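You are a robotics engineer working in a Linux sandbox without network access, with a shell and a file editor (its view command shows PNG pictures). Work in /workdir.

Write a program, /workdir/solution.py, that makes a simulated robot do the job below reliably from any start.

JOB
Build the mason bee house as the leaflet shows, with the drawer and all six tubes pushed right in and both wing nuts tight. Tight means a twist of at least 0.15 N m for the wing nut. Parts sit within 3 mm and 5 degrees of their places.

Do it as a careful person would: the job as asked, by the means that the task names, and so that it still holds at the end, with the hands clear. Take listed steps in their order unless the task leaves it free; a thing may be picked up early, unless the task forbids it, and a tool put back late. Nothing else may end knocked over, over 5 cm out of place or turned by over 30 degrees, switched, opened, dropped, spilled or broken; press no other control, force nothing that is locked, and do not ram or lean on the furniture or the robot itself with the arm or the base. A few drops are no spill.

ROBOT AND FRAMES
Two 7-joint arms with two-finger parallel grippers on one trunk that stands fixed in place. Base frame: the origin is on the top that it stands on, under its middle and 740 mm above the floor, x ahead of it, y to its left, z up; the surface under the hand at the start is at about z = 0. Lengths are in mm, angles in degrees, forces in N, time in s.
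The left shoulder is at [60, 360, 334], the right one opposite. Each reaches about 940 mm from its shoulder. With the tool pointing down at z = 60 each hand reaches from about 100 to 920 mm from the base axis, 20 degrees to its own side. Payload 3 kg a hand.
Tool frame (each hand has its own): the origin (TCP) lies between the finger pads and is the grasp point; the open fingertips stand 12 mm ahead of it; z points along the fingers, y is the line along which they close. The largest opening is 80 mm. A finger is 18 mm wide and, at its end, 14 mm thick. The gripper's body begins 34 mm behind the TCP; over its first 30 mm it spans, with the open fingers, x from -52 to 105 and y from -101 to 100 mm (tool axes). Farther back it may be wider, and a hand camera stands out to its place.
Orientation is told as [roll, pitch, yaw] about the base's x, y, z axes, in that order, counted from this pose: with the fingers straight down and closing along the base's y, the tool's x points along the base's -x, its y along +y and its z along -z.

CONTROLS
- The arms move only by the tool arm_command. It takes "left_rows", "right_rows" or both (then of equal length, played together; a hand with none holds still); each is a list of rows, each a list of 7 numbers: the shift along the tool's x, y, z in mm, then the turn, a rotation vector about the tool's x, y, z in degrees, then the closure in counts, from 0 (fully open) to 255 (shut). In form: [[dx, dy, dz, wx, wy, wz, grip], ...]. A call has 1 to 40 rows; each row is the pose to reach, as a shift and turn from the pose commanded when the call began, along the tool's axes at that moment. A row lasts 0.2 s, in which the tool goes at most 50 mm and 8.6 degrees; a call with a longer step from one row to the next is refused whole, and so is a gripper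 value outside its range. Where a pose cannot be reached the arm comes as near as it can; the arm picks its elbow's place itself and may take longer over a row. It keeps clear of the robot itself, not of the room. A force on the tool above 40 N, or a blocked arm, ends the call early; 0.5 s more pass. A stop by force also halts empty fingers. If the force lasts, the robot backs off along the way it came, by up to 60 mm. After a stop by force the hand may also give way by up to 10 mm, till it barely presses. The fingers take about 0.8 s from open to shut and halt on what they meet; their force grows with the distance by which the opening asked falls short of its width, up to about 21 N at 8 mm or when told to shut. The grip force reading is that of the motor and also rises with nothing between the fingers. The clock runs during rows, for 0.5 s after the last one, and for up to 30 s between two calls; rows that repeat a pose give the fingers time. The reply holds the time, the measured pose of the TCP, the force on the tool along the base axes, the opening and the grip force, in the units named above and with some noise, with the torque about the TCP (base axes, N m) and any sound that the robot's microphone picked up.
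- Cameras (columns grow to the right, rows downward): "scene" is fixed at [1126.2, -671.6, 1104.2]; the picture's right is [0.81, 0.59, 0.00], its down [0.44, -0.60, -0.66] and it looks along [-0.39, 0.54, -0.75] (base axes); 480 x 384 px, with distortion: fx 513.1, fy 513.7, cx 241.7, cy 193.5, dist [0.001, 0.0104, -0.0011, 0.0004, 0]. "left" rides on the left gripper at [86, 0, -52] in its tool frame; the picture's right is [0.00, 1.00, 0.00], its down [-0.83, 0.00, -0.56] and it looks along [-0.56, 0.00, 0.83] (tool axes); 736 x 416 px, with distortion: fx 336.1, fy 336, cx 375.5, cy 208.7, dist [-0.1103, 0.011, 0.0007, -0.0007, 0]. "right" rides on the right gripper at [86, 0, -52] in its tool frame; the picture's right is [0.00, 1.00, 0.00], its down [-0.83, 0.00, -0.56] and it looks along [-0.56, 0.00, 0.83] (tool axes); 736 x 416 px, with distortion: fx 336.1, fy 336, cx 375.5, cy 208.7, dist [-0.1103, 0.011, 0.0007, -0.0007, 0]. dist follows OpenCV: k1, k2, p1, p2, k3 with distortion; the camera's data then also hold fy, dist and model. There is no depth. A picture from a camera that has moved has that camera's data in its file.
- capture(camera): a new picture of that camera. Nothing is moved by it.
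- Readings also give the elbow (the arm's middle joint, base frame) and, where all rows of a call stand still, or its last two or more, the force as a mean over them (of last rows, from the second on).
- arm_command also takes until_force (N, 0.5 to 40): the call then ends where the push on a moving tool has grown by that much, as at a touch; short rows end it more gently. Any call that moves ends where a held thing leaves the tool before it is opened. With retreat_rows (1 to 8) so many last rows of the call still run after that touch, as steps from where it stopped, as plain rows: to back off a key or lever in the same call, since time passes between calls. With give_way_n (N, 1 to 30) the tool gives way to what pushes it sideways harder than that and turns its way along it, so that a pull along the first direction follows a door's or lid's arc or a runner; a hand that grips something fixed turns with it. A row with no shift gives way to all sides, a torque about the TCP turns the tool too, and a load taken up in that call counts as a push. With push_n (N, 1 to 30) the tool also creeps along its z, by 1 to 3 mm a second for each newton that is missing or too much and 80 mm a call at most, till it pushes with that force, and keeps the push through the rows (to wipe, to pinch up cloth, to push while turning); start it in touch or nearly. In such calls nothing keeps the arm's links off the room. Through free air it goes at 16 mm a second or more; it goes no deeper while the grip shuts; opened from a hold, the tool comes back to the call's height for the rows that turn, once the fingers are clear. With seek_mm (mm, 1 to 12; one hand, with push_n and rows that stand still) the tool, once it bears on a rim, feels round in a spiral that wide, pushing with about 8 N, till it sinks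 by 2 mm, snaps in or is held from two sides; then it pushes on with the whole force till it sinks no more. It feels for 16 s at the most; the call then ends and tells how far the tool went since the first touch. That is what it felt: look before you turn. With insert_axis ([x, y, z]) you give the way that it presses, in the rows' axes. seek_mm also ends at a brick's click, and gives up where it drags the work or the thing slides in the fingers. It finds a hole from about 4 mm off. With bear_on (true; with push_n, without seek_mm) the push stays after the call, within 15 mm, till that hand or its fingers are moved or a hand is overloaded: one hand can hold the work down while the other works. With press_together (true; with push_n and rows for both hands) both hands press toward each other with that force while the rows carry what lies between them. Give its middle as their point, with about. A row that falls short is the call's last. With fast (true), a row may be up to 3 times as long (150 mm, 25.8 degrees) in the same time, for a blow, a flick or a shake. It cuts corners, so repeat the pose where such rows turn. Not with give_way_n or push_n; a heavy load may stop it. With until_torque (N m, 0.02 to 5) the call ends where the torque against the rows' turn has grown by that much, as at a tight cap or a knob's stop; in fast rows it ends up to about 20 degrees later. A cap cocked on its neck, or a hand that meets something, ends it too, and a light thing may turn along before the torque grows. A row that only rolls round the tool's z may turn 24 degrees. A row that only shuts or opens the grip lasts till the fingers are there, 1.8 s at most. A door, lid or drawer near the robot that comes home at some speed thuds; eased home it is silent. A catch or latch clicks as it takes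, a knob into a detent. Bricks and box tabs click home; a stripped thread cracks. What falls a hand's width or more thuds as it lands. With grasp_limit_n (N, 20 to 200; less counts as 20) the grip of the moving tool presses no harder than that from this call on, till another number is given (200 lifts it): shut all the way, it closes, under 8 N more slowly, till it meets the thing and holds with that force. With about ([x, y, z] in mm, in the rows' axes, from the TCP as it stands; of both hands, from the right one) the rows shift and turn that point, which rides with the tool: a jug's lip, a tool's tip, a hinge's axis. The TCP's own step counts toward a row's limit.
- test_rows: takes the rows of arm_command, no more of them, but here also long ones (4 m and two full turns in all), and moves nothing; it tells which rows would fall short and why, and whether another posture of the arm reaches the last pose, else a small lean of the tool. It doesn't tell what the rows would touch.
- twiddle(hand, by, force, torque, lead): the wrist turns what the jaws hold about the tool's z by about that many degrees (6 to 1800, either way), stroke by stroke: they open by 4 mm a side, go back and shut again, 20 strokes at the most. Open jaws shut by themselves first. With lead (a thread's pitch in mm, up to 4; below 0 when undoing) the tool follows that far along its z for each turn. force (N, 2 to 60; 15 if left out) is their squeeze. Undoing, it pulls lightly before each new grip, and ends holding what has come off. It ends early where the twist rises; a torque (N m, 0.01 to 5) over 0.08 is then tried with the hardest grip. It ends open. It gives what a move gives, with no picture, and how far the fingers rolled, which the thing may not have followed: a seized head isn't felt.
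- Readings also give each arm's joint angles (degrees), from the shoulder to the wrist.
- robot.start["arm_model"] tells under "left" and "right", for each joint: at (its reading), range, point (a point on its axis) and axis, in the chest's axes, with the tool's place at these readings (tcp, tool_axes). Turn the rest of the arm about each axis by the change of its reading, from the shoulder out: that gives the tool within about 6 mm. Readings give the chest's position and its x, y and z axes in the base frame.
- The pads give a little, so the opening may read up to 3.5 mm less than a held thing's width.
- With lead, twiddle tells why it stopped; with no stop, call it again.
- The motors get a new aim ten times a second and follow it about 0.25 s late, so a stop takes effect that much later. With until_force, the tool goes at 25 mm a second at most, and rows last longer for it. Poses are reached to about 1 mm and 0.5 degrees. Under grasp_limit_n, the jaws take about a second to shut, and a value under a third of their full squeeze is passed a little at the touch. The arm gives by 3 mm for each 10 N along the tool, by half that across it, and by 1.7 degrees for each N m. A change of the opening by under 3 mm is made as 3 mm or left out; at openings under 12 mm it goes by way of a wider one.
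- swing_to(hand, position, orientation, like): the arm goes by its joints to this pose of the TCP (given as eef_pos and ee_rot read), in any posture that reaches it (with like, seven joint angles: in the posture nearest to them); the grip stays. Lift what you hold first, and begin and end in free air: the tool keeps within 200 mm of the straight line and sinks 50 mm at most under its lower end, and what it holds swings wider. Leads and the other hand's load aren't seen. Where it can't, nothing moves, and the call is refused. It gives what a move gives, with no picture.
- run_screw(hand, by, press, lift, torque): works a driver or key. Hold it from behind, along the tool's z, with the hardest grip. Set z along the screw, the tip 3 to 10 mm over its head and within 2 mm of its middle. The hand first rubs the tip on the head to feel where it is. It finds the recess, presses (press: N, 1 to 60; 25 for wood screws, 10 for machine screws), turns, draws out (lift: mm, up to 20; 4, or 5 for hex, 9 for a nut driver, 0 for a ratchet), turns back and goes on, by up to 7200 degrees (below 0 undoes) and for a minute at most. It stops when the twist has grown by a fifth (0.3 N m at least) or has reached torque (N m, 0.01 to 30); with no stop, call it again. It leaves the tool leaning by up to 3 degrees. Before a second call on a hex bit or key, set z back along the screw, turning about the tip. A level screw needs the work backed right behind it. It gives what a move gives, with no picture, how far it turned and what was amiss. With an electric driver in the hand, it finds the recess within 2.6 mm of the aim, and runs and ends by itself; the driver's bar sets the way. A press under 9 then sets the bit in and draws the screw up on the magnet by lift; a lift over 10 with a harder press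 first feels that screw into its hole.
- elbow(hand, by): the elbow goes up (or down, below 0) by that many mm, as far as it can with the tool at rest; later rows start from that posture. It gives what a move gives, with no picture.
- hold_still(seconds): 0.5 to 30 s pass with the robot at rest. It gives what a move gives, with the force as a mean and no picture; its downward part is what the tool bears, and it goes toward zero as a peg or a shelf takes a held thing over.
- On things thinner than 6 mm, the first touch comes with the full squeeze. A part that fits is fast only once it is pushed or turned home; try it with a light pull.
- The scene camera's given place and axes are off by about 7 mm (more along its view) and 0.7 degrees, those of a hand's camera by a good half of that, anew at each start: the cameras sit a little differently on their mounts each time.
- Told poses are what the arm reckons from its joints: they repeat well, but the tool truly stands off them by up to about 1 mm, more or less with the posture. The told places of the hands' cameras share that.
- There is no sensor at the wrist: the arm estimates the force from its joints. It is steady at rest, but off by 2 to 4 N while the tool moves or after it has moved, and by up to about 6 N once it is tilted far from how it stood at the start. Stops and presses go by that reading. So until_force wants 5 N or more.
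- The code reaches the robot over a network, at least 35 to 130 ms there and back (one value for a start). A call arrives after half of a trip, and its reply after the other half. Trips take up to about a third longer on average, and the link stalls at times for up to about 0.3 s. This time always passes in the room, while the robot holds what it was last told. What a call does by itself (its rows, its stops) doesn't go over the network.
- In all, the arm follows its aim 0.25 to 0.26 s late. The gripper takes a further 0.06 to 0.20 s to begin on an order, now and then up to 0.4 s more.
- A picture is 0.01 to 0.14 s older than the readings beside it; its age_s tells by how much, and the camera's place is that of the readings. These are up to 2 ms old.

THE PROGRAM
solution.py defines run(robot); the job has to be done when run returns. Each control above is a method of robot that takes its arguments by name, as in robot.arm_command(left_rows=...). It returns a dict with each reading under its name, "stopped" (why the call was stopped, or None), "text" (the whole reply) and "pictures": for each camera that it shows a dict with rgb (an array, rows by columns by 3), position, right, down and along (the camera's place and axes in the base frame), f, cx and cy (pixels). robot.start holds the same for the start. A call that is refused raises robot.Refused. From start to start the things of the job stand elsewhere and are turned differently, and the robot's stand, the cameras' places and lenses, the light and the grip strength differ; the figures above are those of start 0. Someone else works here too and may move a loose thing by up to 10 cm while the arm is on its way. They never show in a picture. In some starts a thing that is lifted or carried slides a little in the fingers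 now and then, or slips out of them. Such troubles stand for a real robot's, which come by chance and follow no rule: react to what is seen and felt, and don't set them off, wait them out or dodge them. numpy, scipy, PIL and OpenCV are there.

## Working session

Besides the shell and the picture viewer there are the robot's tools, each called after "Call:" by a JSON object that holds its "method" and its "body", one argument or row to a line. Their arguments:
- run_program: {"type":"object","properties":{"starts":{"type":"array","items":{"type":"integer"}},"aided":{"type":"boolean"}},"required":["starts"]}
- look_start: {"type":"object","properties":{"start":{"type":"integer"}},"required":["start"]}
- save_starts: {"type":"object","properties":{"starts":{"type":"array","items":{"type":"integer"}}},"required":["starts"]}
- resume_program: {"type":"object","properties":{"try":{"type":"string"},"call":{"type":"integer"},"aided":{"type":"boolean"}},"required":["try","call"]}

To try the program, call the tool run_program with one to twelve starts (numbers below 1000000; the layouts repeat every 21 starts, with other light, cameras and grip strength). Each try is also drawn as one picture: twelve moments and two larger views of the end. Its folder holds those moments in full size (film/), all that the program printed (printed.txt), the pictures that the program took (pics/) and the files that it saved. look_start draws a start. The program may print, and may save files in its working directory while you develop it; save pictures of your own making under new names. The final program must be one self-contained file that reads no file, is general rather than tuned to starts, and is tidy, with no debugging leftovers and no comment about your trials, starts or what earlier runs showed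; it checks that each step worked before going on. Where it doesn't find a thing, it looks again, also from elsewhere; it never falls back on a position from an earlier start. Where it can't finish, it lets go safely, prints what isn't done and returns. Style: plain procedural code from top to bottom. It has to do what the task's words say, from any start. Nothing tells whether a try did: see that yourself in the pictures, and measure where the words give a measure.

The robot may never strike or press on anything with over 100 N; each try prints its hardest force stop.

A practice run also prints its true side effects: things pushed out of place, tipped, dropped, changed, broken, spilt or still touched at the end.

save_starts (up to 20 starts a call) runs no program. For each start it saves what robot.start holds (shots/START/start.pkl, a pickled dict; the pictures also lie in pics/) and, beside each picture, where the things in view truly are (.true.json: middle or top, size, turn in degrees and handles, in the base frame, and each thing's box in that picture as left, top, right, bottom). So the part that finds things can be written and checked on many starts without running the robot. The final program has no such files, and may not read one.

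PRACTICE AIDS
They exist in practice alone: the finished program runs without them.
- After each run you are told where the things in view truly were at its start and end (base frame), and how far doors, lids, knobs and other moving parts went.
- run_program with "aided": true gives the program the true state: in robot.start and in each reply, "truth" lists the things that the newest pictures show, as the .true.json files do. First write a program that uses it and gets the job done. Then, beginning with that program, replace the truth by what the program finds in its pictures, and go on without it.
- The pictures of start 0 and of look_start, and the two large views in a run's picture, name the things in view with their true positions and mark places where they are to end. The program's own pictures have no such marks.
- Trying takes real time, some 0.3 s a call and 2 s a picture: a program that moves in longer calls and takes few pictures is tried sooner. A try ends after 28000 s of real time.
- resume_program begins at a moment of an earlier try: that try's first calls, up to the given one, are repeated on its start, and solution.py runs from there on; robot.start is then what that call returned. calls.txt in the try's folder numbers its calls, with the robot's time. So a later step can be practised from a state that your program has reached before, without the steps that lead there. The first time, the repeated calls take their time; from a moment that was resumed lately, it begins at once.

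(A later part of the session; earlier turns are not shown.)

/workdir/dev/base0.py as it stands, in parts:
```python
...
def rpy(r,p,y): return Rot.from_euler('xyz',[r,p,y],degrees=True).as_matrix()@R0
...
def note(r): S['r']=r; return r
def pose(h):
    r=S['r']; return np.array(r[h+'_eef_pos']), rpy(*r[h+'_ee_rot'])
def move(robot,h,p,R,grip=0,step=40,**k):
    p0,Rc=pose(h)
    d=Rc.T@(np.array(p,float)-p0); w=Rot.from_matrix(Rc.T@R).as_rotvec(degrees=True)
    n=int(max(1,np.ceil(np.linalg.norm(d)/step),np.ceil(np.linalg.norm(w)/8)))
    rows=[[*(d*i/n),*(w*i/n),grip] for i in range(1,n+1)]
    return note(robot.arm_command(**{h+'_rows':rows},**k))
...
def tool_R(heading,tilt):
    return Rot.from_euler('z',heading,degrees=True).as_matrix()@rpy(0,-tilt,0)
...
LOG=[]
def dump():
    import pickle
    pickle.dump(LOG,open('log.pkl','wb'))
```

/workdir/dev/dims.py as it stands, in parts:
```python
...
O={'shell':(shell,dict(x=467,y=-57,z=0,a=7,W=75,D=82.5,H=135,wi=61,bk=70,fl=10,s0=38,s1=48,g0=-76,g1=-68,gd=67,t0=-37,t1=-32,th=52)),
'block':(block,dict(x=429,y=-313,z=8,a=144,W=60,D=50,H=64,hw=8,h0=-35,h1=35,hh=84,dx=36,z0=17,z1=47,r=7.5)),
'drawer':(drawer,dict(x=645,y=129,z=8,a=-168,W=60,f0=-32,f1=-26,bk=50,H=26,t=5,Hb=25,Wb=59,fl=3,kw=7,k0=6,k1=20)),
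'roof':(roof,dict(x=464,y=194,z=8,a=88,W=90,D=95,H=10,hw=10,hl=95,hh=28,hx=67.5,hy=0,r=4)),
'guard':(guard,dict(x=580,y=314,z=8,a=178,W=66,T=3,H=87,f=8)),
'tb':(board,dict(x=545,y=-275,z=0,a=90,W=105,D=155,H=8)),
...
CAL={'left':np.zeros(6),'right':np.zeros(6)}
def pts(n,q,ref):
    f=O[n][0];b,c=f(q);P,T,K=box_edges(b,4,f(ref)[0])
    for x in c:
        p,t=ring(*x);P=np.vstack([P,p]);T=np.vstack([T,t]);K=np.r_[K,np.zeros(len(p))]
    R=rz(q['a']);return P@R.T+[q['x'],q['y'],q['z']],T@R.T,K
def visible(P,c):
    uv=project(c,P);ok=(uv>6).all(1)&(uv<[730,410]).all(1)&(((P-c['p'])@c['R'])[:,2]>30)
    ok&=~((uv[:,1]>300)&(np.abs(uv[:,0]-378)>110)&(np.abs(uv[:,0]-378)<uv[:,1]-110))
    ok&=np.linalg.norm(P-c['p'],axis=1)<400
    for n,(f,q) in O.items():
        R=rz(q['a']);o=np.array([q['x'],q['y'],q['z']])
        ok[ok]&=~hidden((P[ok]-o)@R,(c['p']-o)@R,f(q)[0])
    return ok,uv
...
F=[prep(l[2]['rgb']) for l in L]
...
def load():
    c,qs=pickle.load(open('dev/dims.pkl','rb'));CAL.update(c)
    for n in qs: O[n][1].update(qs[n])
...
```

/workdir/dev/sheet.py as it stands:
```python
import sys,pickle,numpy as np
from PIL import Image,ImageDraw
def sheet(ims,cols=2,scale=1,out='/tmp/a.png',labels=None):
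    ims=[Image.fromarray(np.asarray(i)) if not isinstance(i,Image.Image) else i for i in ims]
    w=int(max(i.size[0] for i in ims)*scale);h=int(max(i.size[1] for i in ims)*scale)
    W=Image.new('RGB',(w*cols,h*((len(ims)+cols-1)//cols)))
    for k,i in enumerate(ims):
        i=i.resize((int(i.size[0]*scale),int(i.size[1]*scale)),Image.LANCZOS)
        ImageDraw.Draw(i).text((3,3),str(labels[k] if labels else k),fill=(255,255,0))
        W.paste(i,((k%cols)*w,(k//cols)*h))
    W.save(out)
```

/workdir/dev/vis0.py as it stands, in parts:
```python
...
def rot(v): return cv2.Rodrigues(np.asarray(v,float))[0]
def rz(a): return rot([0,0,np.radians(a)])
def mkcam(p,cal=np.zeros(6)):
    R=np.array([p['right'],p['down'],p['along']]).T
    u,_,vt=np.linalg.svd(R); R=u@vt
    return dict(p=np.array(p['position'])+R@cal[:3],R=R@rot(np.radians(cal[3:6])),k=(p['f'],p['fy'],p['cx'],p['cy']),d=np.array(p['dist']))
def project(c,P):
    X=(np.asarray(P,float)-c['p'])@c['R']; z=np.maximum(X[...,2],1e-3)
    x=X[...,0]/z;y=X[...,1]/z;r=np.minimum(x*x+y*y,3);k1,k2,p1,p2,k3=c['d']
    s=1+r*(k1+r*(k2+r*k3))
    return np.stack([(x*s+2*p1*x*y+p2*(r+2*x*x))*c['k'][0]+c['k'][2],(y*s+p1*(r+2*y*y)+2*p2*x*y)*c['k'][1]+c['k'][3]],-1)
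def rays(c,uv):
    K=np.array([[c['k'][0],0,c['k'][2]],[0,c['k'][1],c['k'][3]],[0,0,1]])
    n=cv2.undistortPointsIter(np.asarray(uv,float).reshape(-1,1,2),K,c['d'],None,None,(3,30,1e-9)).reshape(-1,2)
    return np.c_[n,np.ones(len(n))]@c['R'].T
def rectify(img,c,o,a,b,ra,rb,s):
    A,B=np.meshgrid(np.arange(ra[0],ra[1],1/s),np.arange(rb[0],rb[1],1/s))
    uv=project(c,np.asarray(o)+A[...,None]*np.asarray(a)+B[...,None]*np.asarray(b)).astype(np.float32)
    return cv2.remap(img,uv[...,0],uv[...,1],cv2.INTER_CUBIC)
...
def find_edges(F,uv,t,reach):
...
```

View /tmp/a.png

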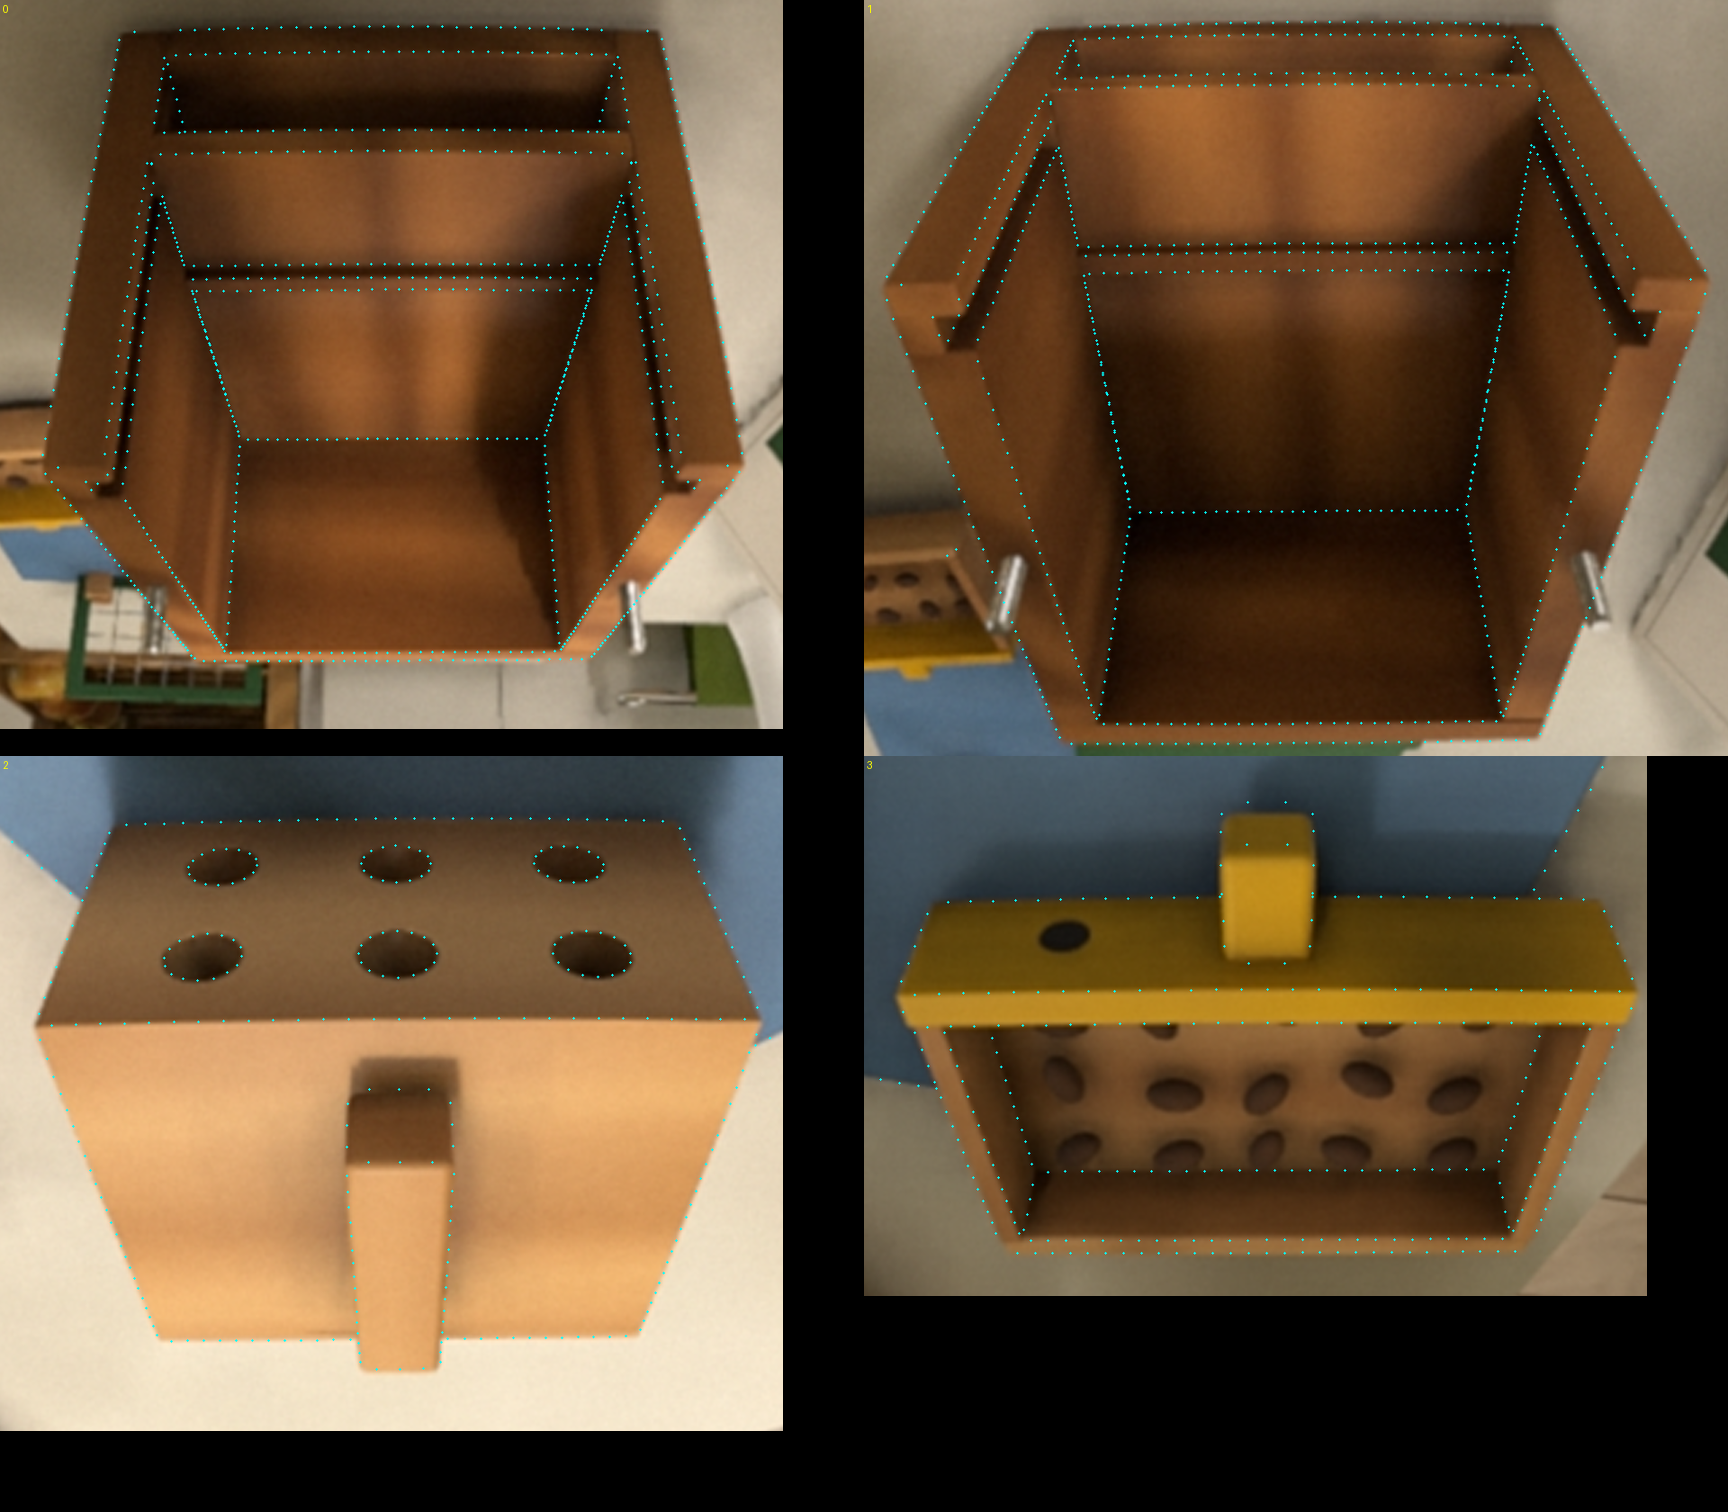

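```bash
cd /workdir; cat >> dev/base0.py <<'E'
def brief(r,h,tag=''):
    print(tag,r[h+'_eef_pos'],r[h+'_ee_rot'],'F',r[h+'_ft_force'],'T',r[h+'_wrist_torque'],'gap',r[h+'_finger_gap'],'gf',r[h+'_grip_force'],r['stopped'],[l for l in r['text'].split('\n') if not l.startswith(('left','right','chest','time'))])
def snap(robot,h):
    r=note(robot.hold_still(seconds=0.5)); c=robot.capture(camera=h)
    LOG.append((h,{k:v for k,v in r.items() if k!='pictures'},c['pictures'][h],c.get('truth')))
    return c.get('truth')
def grip(robot,h,g,n=1,**k): return note(robot.arm_command(**{h+'_rows':[[0,0,0,0,0,0,g]]*n},**k))
E
cat dev/base0.py > solution.py; cat >> solution.py <<'E'
def run(robot):
    note(robot.start)
    h='right'
    move(robot,'left',[450,400,400],rpy(0,0,0))
    for g in (64,128,192,230,255,0):
        brief(grip(robot,h,g),h,g)
        if g in(192,255): snap(robot,h)
    for p,R in [([545,-192,150],tool_R(0,0)),([560,-192,45],tool_R(0,0)),([560,-192,45],tool_R(0,-20)),([560,-192,200],tool_R(0,0)),([545,-275,200],tool_R(0,30)),([545,-275,60],tool_R(0,30)),([545,-275,200],tool_R(0,0))]:
        r=move(robot,h,p,R); brief(r,h)
        if p[2]<100: snap(robot,h)
    move(robot,h,[520,-300,250],tool_R(90,25))
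    h='left'
    a=np.radians(6.74); ey=np.array([-np.sin(a),np.cos(a),0]); c=np.array([468.9,-57.35,0])
    g=c+ey*76.5
    move(robot,h,g+[0,0,250],rpy(0,0,6.74),grip=128)
    brief(move(robot,h,g+[0,0,118],rpy(0,0,6.74),grip=128),h)
    brief(grip(robot,h,255),h,'shut'); brief(note(robot.hold_still(seconds=1)),h)
    for z in (123,130,145):
        brief(move(robot,h,g+[0,0,z],rpy(0,0,6.74),grip=255,step=4),h,'lift'); brief(note(robot.hold_still(seconds=1)),h)
    print([t for t in snap(robot,'right') if 'shell' in t['name']])
    g2=c+[60,60,0]
    brief(move(robot,h,[500,0,145]+Rot.from_euler('z',70,degrees=True).apply([0,76.5,0]),rpy(0,0,70),grip=255,step=10),h,'turn')
    print([t for t in snap(robot,'right') if 'shell' in t['name']])
    p,R=pose(h)
    brief(move(robot,h,p-[0,0,27],R,grip=255,step=4),h,'down')
    brief(grip(robot,h,128),h)
    move(robot,h,p+[0,0,150],R,grip=128)
    dump()
E
```

```text
(no output)
```

Call:
{"method": "run_program", "body": {
  "starts": [15],
  "aided": true
}}

```text
start 15: the program ran to its end; ended at 56 s after 43 calls; force stops 3, the hardest at 79 N; side effects: none; picture: runs/006_start15/film.png
truly, at the start (base frame, mm): bee house shell middle [467.0, -57.0, 78.0], turned 7.0 degrees; cocoon drawer middle [645.0, 129.0, 21.0], turned -168.0 degrees; nest block middle [429.0, -313.0, 50.0], turned 144.0 degrees; nest tube middle [633.0, -355.0, 22.0], turned 90.0 degrees; nest tube middle [633.0, -323.0, 22.0], turned 90.0 degrees; nest tube middle [633.0, -291.0, 22.0], turned 90.0 degrees; nest tube middle [633.0, -259.0, 22.0], turned 90.0 degrees; nest tube middle [633.0, -227.0, 22.0], turned 90.0 degrees; nest tube middle [633.0, -195.0, 22.0], turned 90.0 degrees; bird guard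 middle [580.0, 314.0, 52.0], turned 178.0 degrees; bee house roof middle [464.0, 194.0, 22.0], turned 88.0 degrees; wing nut middle [525.0, -192.0, 15.0], turned 10.0 degrees; wing nut middle [350.0, -187.0, 7.0], turned 163.0 degrees; bee roof board middle [526.0, 216.0, 13.0], turned 88.0 degrees; nest tube board middle [545.0, -275.0, 11.0], turned 90.0 degrees
truly, at the end (base frame, mm): bee house shell middle [501.0, 4.0, 82.0], turned 70.0 degrees; cocoon drawer middle [645.0, 129.0, 21.0], turned -168.0 degrees; nest block middle [428.0, -313.0, 50.0], turned 144.0 degrees; nest tube middle [633.0, -355.0, 22.0], turned 90.0 degrees; nest tube middle [633.0, -323.0, 22.0], turned 90.0 degrees; nest tube middle [633.0, -291.0, 22.0], turned 90.0 degrees; nest tube middle [633.0, -259.0, 22.0], turned 90.0 degrees; nest tube middle [633.0, -227.0, 22.0], turned 90.0 degrees; nest tube middle [633.0, -195.0, 22.0], turned 90.0 degrees; bird guard middle [580.0, 314.0, 52.0], turned 178.0 degrees; bee house roof middle [465.0, 196.0, 22.0], turned 88.0 degrees; wing nut middle [527.0, -191.0, 15.0], turned 10.0 degrees; wing nut middle [350.0, -187.0, 7.0], turned 163.0 degrees; nest tube board middle [545.0, -275.0, 11.0], turned 90.0 degrees; bee house leaflet middle [184.0, -81.0, 133.0], turned 92.0 degrees; bee roof board middle [526.0, 217.0, 13.0], turned 88.0 degrees
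orce on the tool passed its limit at 40 N (the readings are from after the stop); the commanded pose is now the measured one ['stops so far: 3, the hardest at 79 N', 'stopped in row 4 (right hand): the force on the tool passed its limit at 40 N (the readings are from after the stop); the commanded pose is now the measured one']
 [545.0, -274.9, 199.9] [-0.1, -0.2, 0.1] F [-0.3, 0.2, -0.2] T [-0.1, -0.15, -0.07] gap 79.5 gf 0.1 None ['stops so far: 3, the hardest at 79 N']
 [460.5, 17.4, 118.7] [0.0, 0.0, 6.8] F [1.1, -1.4, -1.4] T [0.18, 0.2, 0.02] gap 40.0 gf 0.0 None ['stops so far: 3, the hardest at 79 N']
shut [460.2, 17.5, 118.4] [0.0, 0.0, 6.9] F [1.8, -0.1, -1.4] T [0.12, -0.12, 0.17] gap 11.9 gf 30.9 None ['stops so far: 3, the hardest at 79 N']
 [460.1, 17.4, 118.4] [0.0, 0.0, 6.9] F [0.9, 0.1, -1.2] T [0.2, -0.06, 0.2] gap 11.9 gf 31.4 None ['stops so far: 3, the hardest at 79 N']
lift [459.8, 18.5, 120.6] [0.6, 0.1, 6.7] F [0.8, -0.7, -5.4] T [0.53, 0.24, 0.03] gap 11.9 gf 31.0 None ['stops so far: 3, the hardest at 79 N']
 [460.1, 18.6, 120.9] [0.7, 0.1, 6.8] F [1.1, -0.7, -5.6] T [0.59, 0.28, 0.03] gap 11.9 gf 30.9 None ['stops so far: 3, the hardest at 79 N']
lift [459.9, 19.1, 132.3] [-0.7, 0.0, 6.3] F [2.4, 1.0, -7.7] T [0.33, 0.5, -0.05] gap 11.9 gf 31.4 None ['stops so far: 3, the hardest at 79 N']
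 [459.5, 19.5, 132.2] [-0.6, 0.0, 6.3] F [2.1, 1.2, -7.9] T [0.27, 0.39, -0.07] gap 11.9 gf 30.9 None ['stops so far: 3, the hardest at 79 N']
lift [459.8, 18.7, 145.1] [-0.3, -0.2, 6.8] F [0.6, -0.2, -6.9] T [0.51, 0.2, -0.02] gap 11.9 gf 30.9 None ['stops so far: 3, the hardest at 79 N']
 [459.8, 18.8, 144.9] [-0.3, -0.1, 6.8] F [0.5, 0.0, -7.2] T [0.49, 0.2, -0.02] gap 11.9 gf 31.2 None ['stops so far: 3, the hardest at 79 N']
[{'name': 'bee house shell', 'centre': [474.0, -57.0, 104.0], 'size': [150.0, 165.0, 156.0], 'yaw': 7.0, 'tilt': 0, 'foot_top_z': [26.0, 183.0]}]
turn [427.9, 25.1, 144.8] [0.5, 0.0, 69.7] F [0.3, -0.2, -6.9] T [0.15, 0.36, -0.2] gap 11.9 gf 30.9 None ['stops so far: 3, the hardest at 79 N']
[{'name': 'bee house shell', 'centre': [501.0, 5.0, 103.0], 'size': [150.0, 165.0, 156.0], 'yaw': 70.0, 'tilt': 1, 'foot_top_z': [24.0, 183.0]}]
down [428.2, 23.8, 122.9] [0.2, -0.5, 70.2] F [-1.4, -2.1, 3.1] T [0.5, 0.52, 0.25] gap 11.9 gf 31.1 None ['stops so far: 3, the hardest at 79 N']
 [428.4, 23.7, 123.0] [0.2, -0.6, 70.1] F [0.5, 1.2, -0.8] T [0.06, -0.01, 0.12] gap 40.0 gf 0.0 None ['stops so far: 3, the hardest at 79 N']
```

```bash
cd /workdir; cut -c1-150 runs/006_start15/printed.txt | head -13; python3 -c "
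import sys;sys.path.insert(0,'dev')
from sheet import *
L=pickle.load(open('runs/006_start15/log.pkl','rb'))
print(len(L))
i=[0,1,2,3,4,6]; sheet([L[k][2]['rgb'] for k in i],labels=i)
"
```

```text
64 [469.9, -352.5, 390.1] [-0.2, 0.1, 0.0] F [0.4, -1.2, 0.5] T [0.22, 0.03, -0.15] gap 60.0 gf 0.1 None []
128 [469.9, -352.5, 390.1] [-0.2, 0.0, 0.0] F [0.4, -1.1, 0.4] T [0.22, 0.03, -0.15] gap 40.0 gf 0.0 None []
192 [469.9, -352.5, 390.0] [-0.1, 0.0, 0.0] F [0.4, -1.2, 0.4] T [0.22, 0.03, -0.15] gap 20.0 gf 0.0 None []
230 [469.9, -352.5, 390.0] [-0.1, 0.0, 0.0] F [0.4, -1.1, 0.4] T [0.21, 0.04, -0.15] gap 8.1 gf 0.1 None []
255 [469.9, -352.5, 390.0] [-0.1, 0.0, 0.0] F [0.4, -1.2, 0.5] T [0.21, 0.03, -0.15] gap 0.0 gf 23.8 None []
0 [469.9, -352.5, 390.0] [-0.1, 0.0, 0.0] F [0.4, -1.2, 0.5] T [0.21, 0.03, -0.16] gap 79.5 gf 0.0 None []
 [544.2, -191.7, 150.4] [-0.2, 0.1, 0.1] F [1.2, -0.5, 0.2] T [-0.13, -0.07, 0.05] gap 79.5 gf 0.0 None []
 [552.7, -192.6, 101.4] [0.6, 0.0, 0.1] F [-0.2, 0.4, 0.5] T [0.07, -0.26, -0.25] gap 79.5 gf 0.0 stopped in row 3 (right hand): the force on the tool
 [563.8, -187.8, 96.0] [4.2, 7.3, 0.9] F [-0.2, -0.1, 0.0] T [-0.18, -0.15, 0.01] gap 79.5 gf 0.1 stopped in row 3 (right hand): the force on the tool
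 [559.8, -192.0, 199.4] [0.1, 0.1, 0.0] F [0.9, 0.1, 0.4] T [-0.19, 0.26, -0.02] gap 79.5 gf 0.0 None ['stops so far: 2, the hardest at 79 N']
 [544.7, -275.1, 200.2] [-0.2, -30.1, -0.1] F [1.3, -0.5, 0.7] T [-0.09, 0.0, -0.11] gap 79.5 gf 0.0 None ['stops so far: 2, the hardest at 79 N']
 [544.5, -274.5, 96.3] [-0.6, -29.6, 0.6] F [-0.9, -1.1, 4.8] T [-0.04, 0.26, -0.1] gap 79.5 gf 0.1 stopped in row 4 (right hand): the force on the to
 [545.0, -274.9, 199.9] [-0.1, -0.2, 0.1] F [-0.3, 0.2, -0.2] T [-0.1, -0.15, -0.07] gap 79.5 gf 0.1 None ['stops so far: 3, the hardest at 79 N']
7
```

View /tmp/a.png

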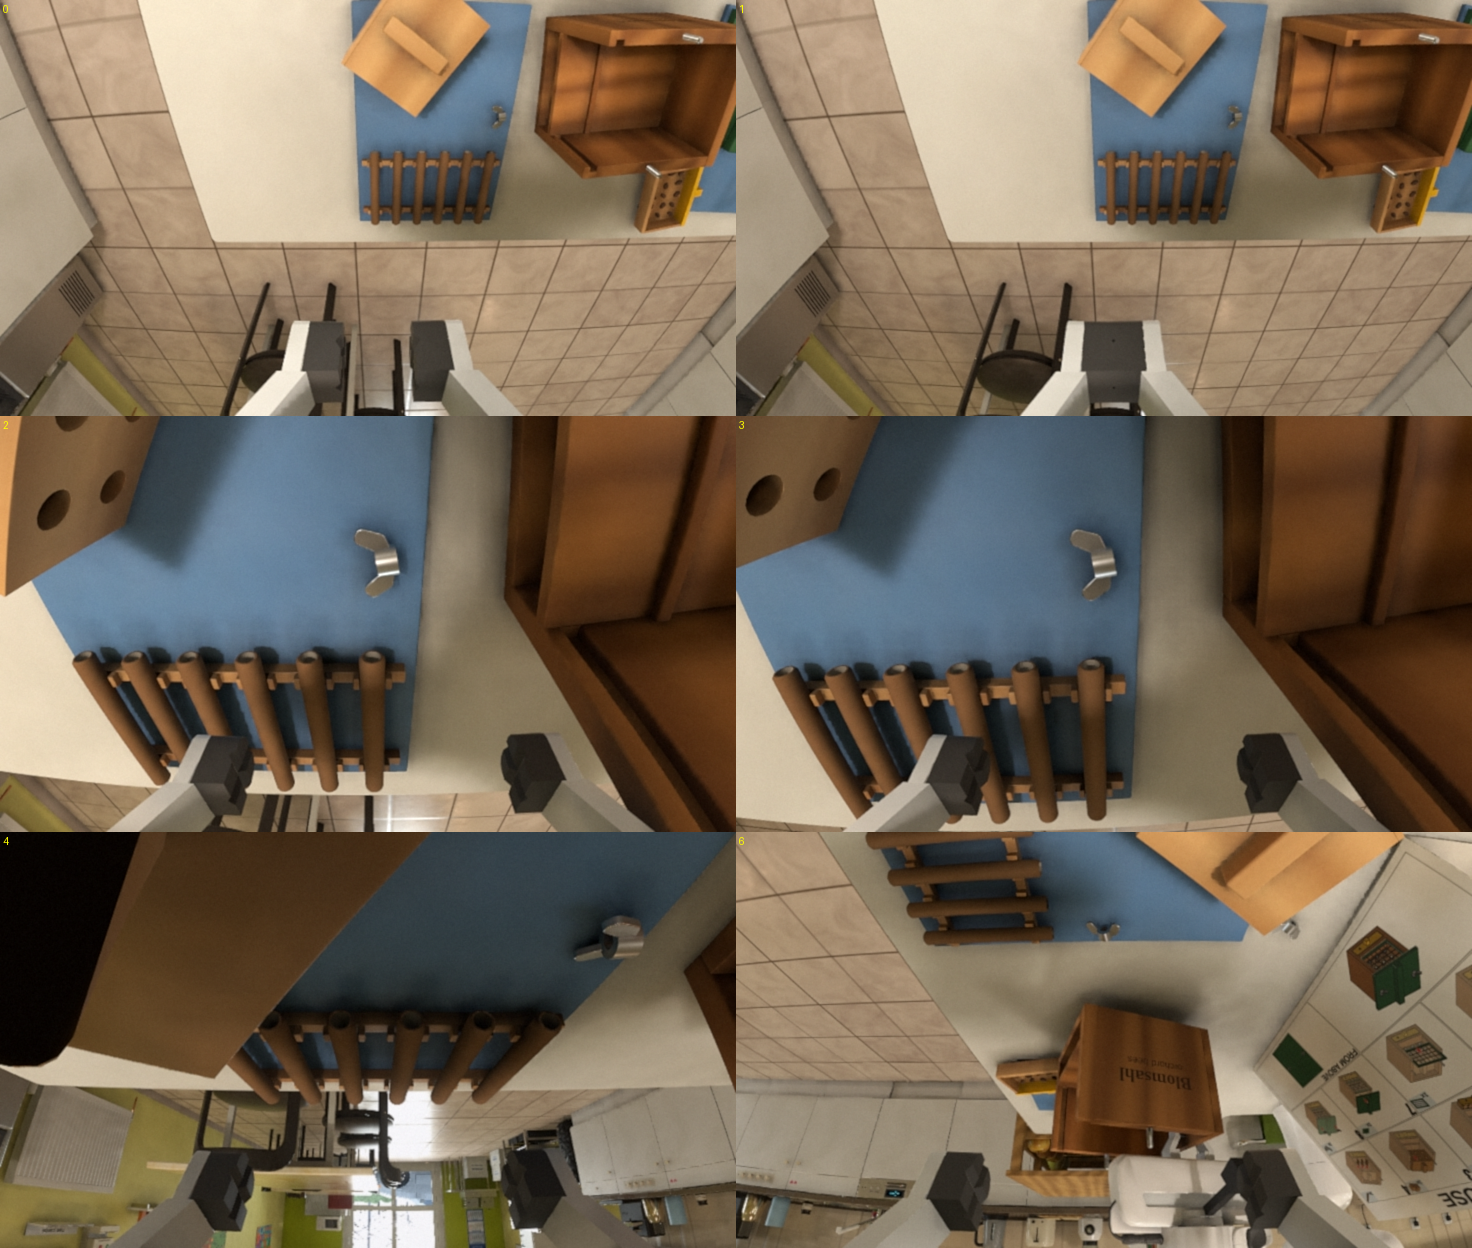

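```bash
cd /workdir; cat > dev/m3.py <<'E'
from dims import *
from base0 import rpy
load()
def grid(im,ra,rb,s,d):
    im=im.copy()
    for a in range(int(np.ceil(ra[0]/d))*d,ra[1],d):
        x=int((a-ra[0])*s);im[::4,x]=(255,0,0) if a else (0,255,255);cv2.putText(im,str(a),(x+2,12),0,.35,(255,255,0))
    for b in range(int(np.ceil(rb[0]/d))*d,rb[1],d):
        y=int((b-rb[0])*s);im[y,::4]=(255,0,0) if b else (0,255,255);cv2.putText(im,str(b),(2,y-2),0,.35,(255,255,0))
    return im
ims=[]
for k,ax,off in((25,0,0),(25,0,90),(26,1,0)):
    h,r,p,_=L[k];c=mkcam(p,CAL[h]);R=rpy(*r['right_ee_rot']);o=np.array(r['right_eef_pos'])+[0,off,0]
    ra,rb=(-120,120),(-200,30)
    ims.append(grid(rectify(p['rgb'],c,o,R[:,ax],R[:,2],ra,rb,2.6),ra,rb,2.6,20))
L2=pickle.load(open('runs/006_start15/log.pkl','rb'))
h,r,p,_=L2[2];c=mkcam(p,CAL[h]);a=rz(10)
ra,rb=(-24,24),(-23,23)
ims.append(grid(rectify(p['rgb'],c,[526,-193,13],a[:,0],a[:,1],ra,rb,13),ra,rb,13,5))
for k in (0,1):
    h,r,p,_=L2[k];c=mkcam(p,CAL[h]);R=rpy(*r['right_ee_rot']);o=np.array(r['right_eef_pos'])+R[:,0]*9
    ra,rb=(-34,34),(-35,25)
    ims.append(grid(rectify(p['rgb'],c,o,R[:,1],R[:,2],ra,rb,9),ra,rb,9,5))
sheet(ims,cols=3)
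E
python3 dev/m3.py
```

```text
(no output)
```

View /tmp/a.png

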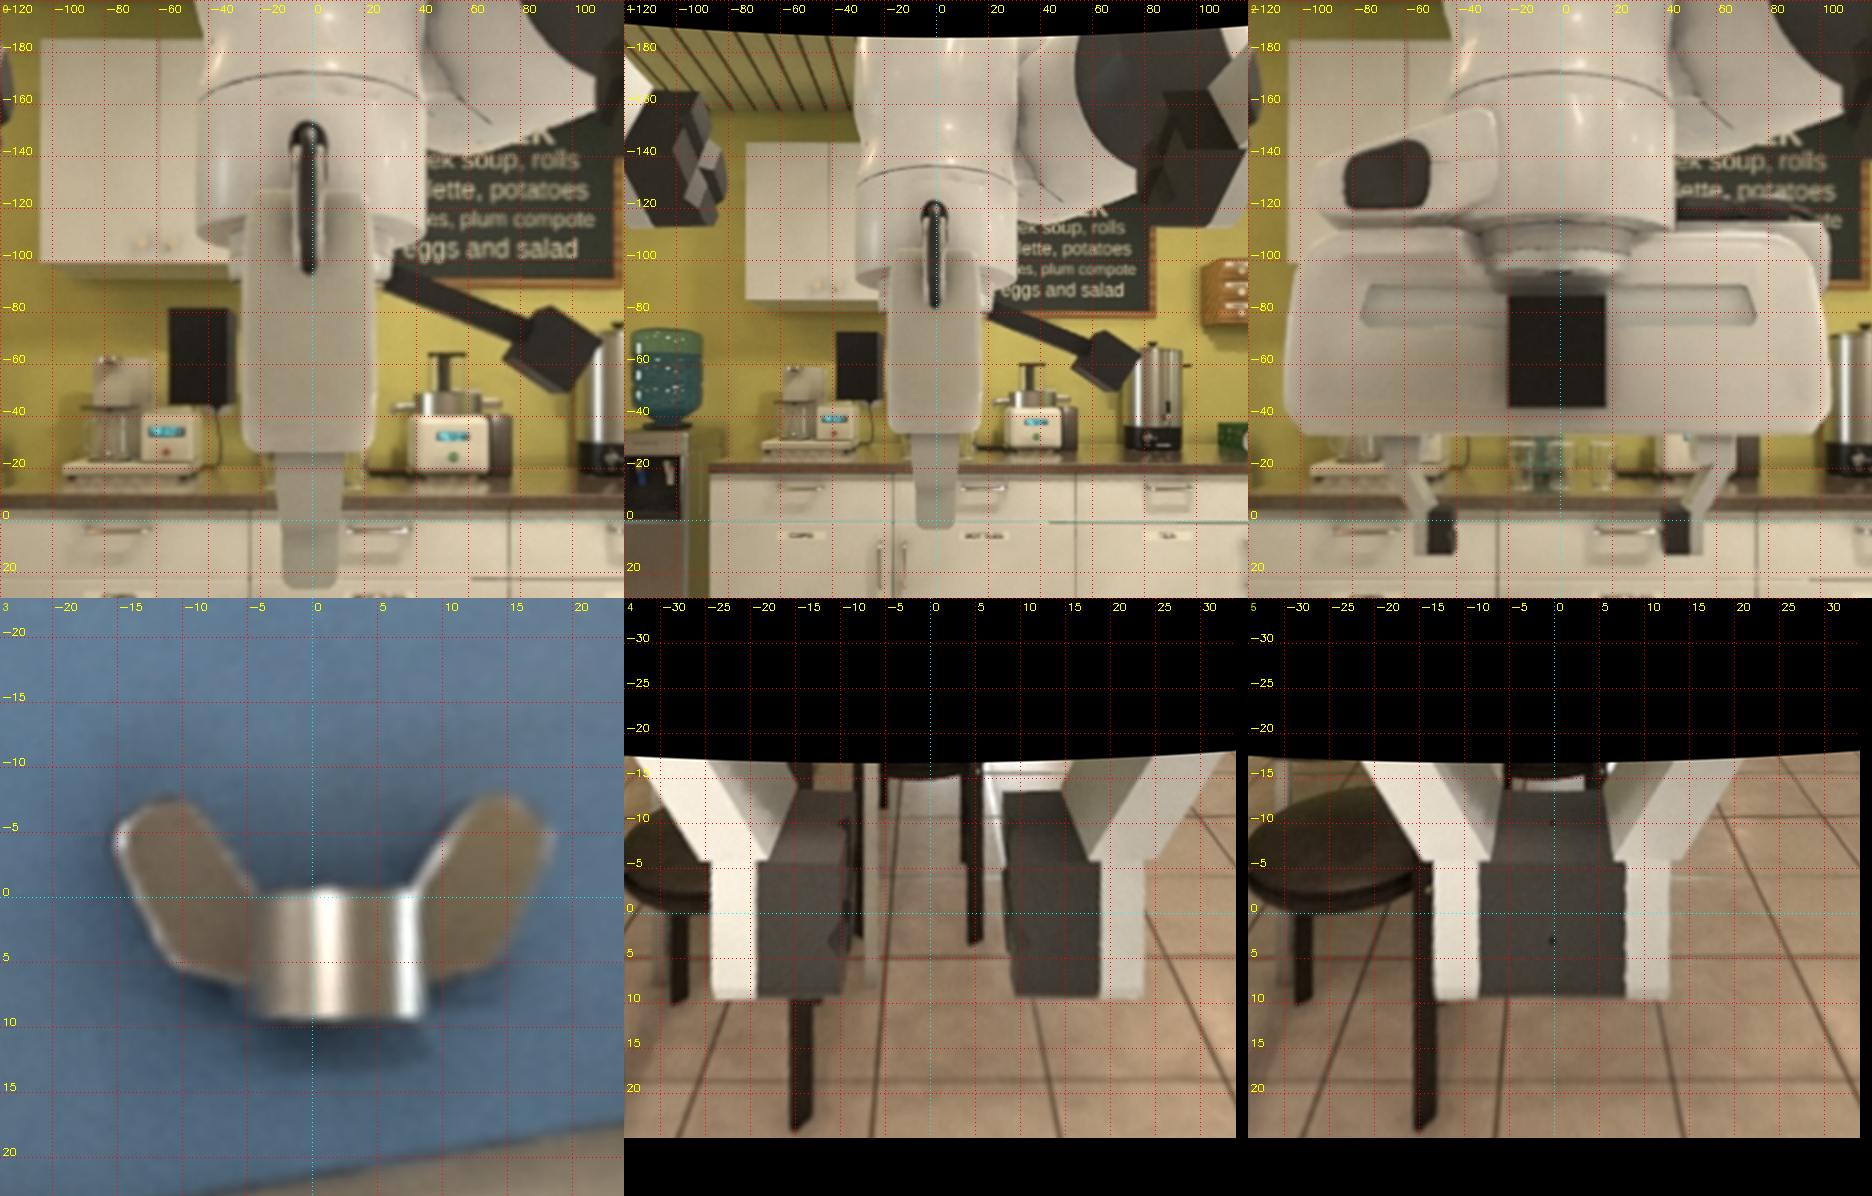

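```bash
cd /workdir; cat > dev/m4.py <<'E'
from dims import *
from scipy.optimize import least_squares
load()
def single(n,k):
    q=O[n][1];P,T,K=pts(n,q,q);c=mkcam(L[k][2],CAL[L[k][0]]);ok,uv=visible(P,c)
    if ok.sum()<150: return
    P=P[ok];t=project(c,P+T[ok])-uv[ok];t/=np.linalg.norm(t,axis=1)[:,None]
    e,nn,g=find_edges(F[k],uv[ok],t,2);w=np.minimum(g/.15,1);o=np.array([q['x'],q['y'],q['z']+40])
    f=lambda x:((project(c,(P-o)@rot(np.radians(x[3:])).T+o+x[:3])-e)*nn).sum(1)*w
    r=least_squares(f,np.zeros(6),loss='cauchy',f_scale=.4)
    r3=least_squares(lambda x:f(np.r_[x[:2],0,0,0,x[2]]),np.zeros(3),loss='cauchy',f_scale=.4)
    print(n,k,L[k][0],ok.sum(),np.round(r.x,2),np.round(np.median(abs(r.fun)),2),np.round(r3.x,2))
np.set_printoptions(suppress=True,linewidth=150)
for k in(0,1,2,3,4,5,23,24):single('shell',k)
for k in(6,7,8,9,10):single('block',k)
exec(open('dev/m3.py').read().split('load()')[1].split('ims=[]')[0])
ims=[]
h,r,p,_=L[11];c=mkcam(p,CAL[h]);ra,rb=(-110,110),(-160,-10)
ims.append(grid(rectify(p['rgb'],c,[546.36,-275.78,20],[0,1,0],[-1,0,0],ra,rb,3.6),ra,rb,3.6,20))
import json
from PIL import Image
p=json.load(open('runs/004_start0/pics/003_left.json'));rgb=np.array(Image.open('runs/004_start0/pics/003_left.png').convert('RGB'));c=mkcam(p)
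p2=json.load(open('runs/004_start0/pics/012_left.json'));c2=mkcam(p2)
def tri(c,u,c2,u2):
    A=0;b=0
    for cc,uu in((c,u),(c2,u2)):
        d=rays(cc,[uu])[0];d/=np.linalg.norm(d);M=np.eye(3)-np.outer(d,d);A=A+M;b=b+M@cc['p']
    return (np.linalg.solve(A,b)-[201,73,0])@rz(94)
print(tri(c,(1175-736,292),c2,(1022-736,1074-832)),tri(c,(1229-736,347),c2,(1118-736,1162-832)),tri(c,(1115-736,201),c2,(911-736,914-832)))
ra,rb=(-230,230),(-20,315)
a=rz(94);t=np.radians(27)
ims.append(grid(rectify(rgb,c,np.array([201,73,0])+a@[0,-96,0],a[:,0],a@[0,np.sin(t),np.cos(t)],ra,rb,1.8),ra,rb,1.8,50))
sheet(ims,cols=2)
E
python3 dev/m4.py
```

```text
shell 0 right 922 [-0.17  0.06 -0.16 -0.09 -0.01  0.08] 0.19 [-0.17  0.02  0.07]
shell 1 right 918 [ 0.05 -0.08 -0.04 -0.05 -0.1  -0.04] 0.25 [-0.02 -0.08 -0.03]
shell 2 right 795 [ 0.2  -0.33 -0.12 -0.19 -0.19 -0.05] 0.21 [ 0.16 -0.31 -0.06]
shell 3 right 784 [ 0.04 -0.12 -0.09 -0.32 -0.05 -0.05] 0.22 [ 0.02  0.07 -0.05]
shell 4 right 640 [ 0.25 -0.33 -0.15 -0.32 -0.19 -0.01] 0.22 [ 0.15 -0.16  0.07]
shell 5 right 754 [ 0.18 -0.32 -0.31 -0.23  0.02 -0.07] 0.26 [ 0.23 -0.21 -0.09]
shell 23 left 676 [-0.32  0.03  0.08  0.04  0.03 -0.1 ] 0.3 [-0.28 -0.04 -0.09]
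shell 24 left 689 [ 0.22  0.35  0.04 -0.2  -0.21  0.06] 0.25 [0.06 0.63 0.06]
block 6 right 303 [-0.06 -0.03  0.05  0.02 -0.14  0.01] 0.14 [-0.11 -0.08 -0.03]
block 7 right 360 [-0.01 -0.01 -0.37 -0.06 -0.19  0.01] 0.13 [ 0.17  0.05 -0.05]
block 8 right 264 [-0.07 -0.07  0.01  0.05 -0.16  0.05] 0.13 [-0.06 -0.08  0.06]
block 9 right 226 [-0.05  0.1   0.11 -0.19 -0.14  0.04] 0.2 [-0.04  0.15  0.13]
block 10 right 166 [-0.26 -0.05  0.56  0.09  0.09  0.04] 0.09 [-0.16 -0.01  0.02]
[ 67.48900804 -54.66558869  69.08983155] [133.59511597 -89.65337393  10.69207959] [  1.19968127  -6.62710516 162.25356666]
```

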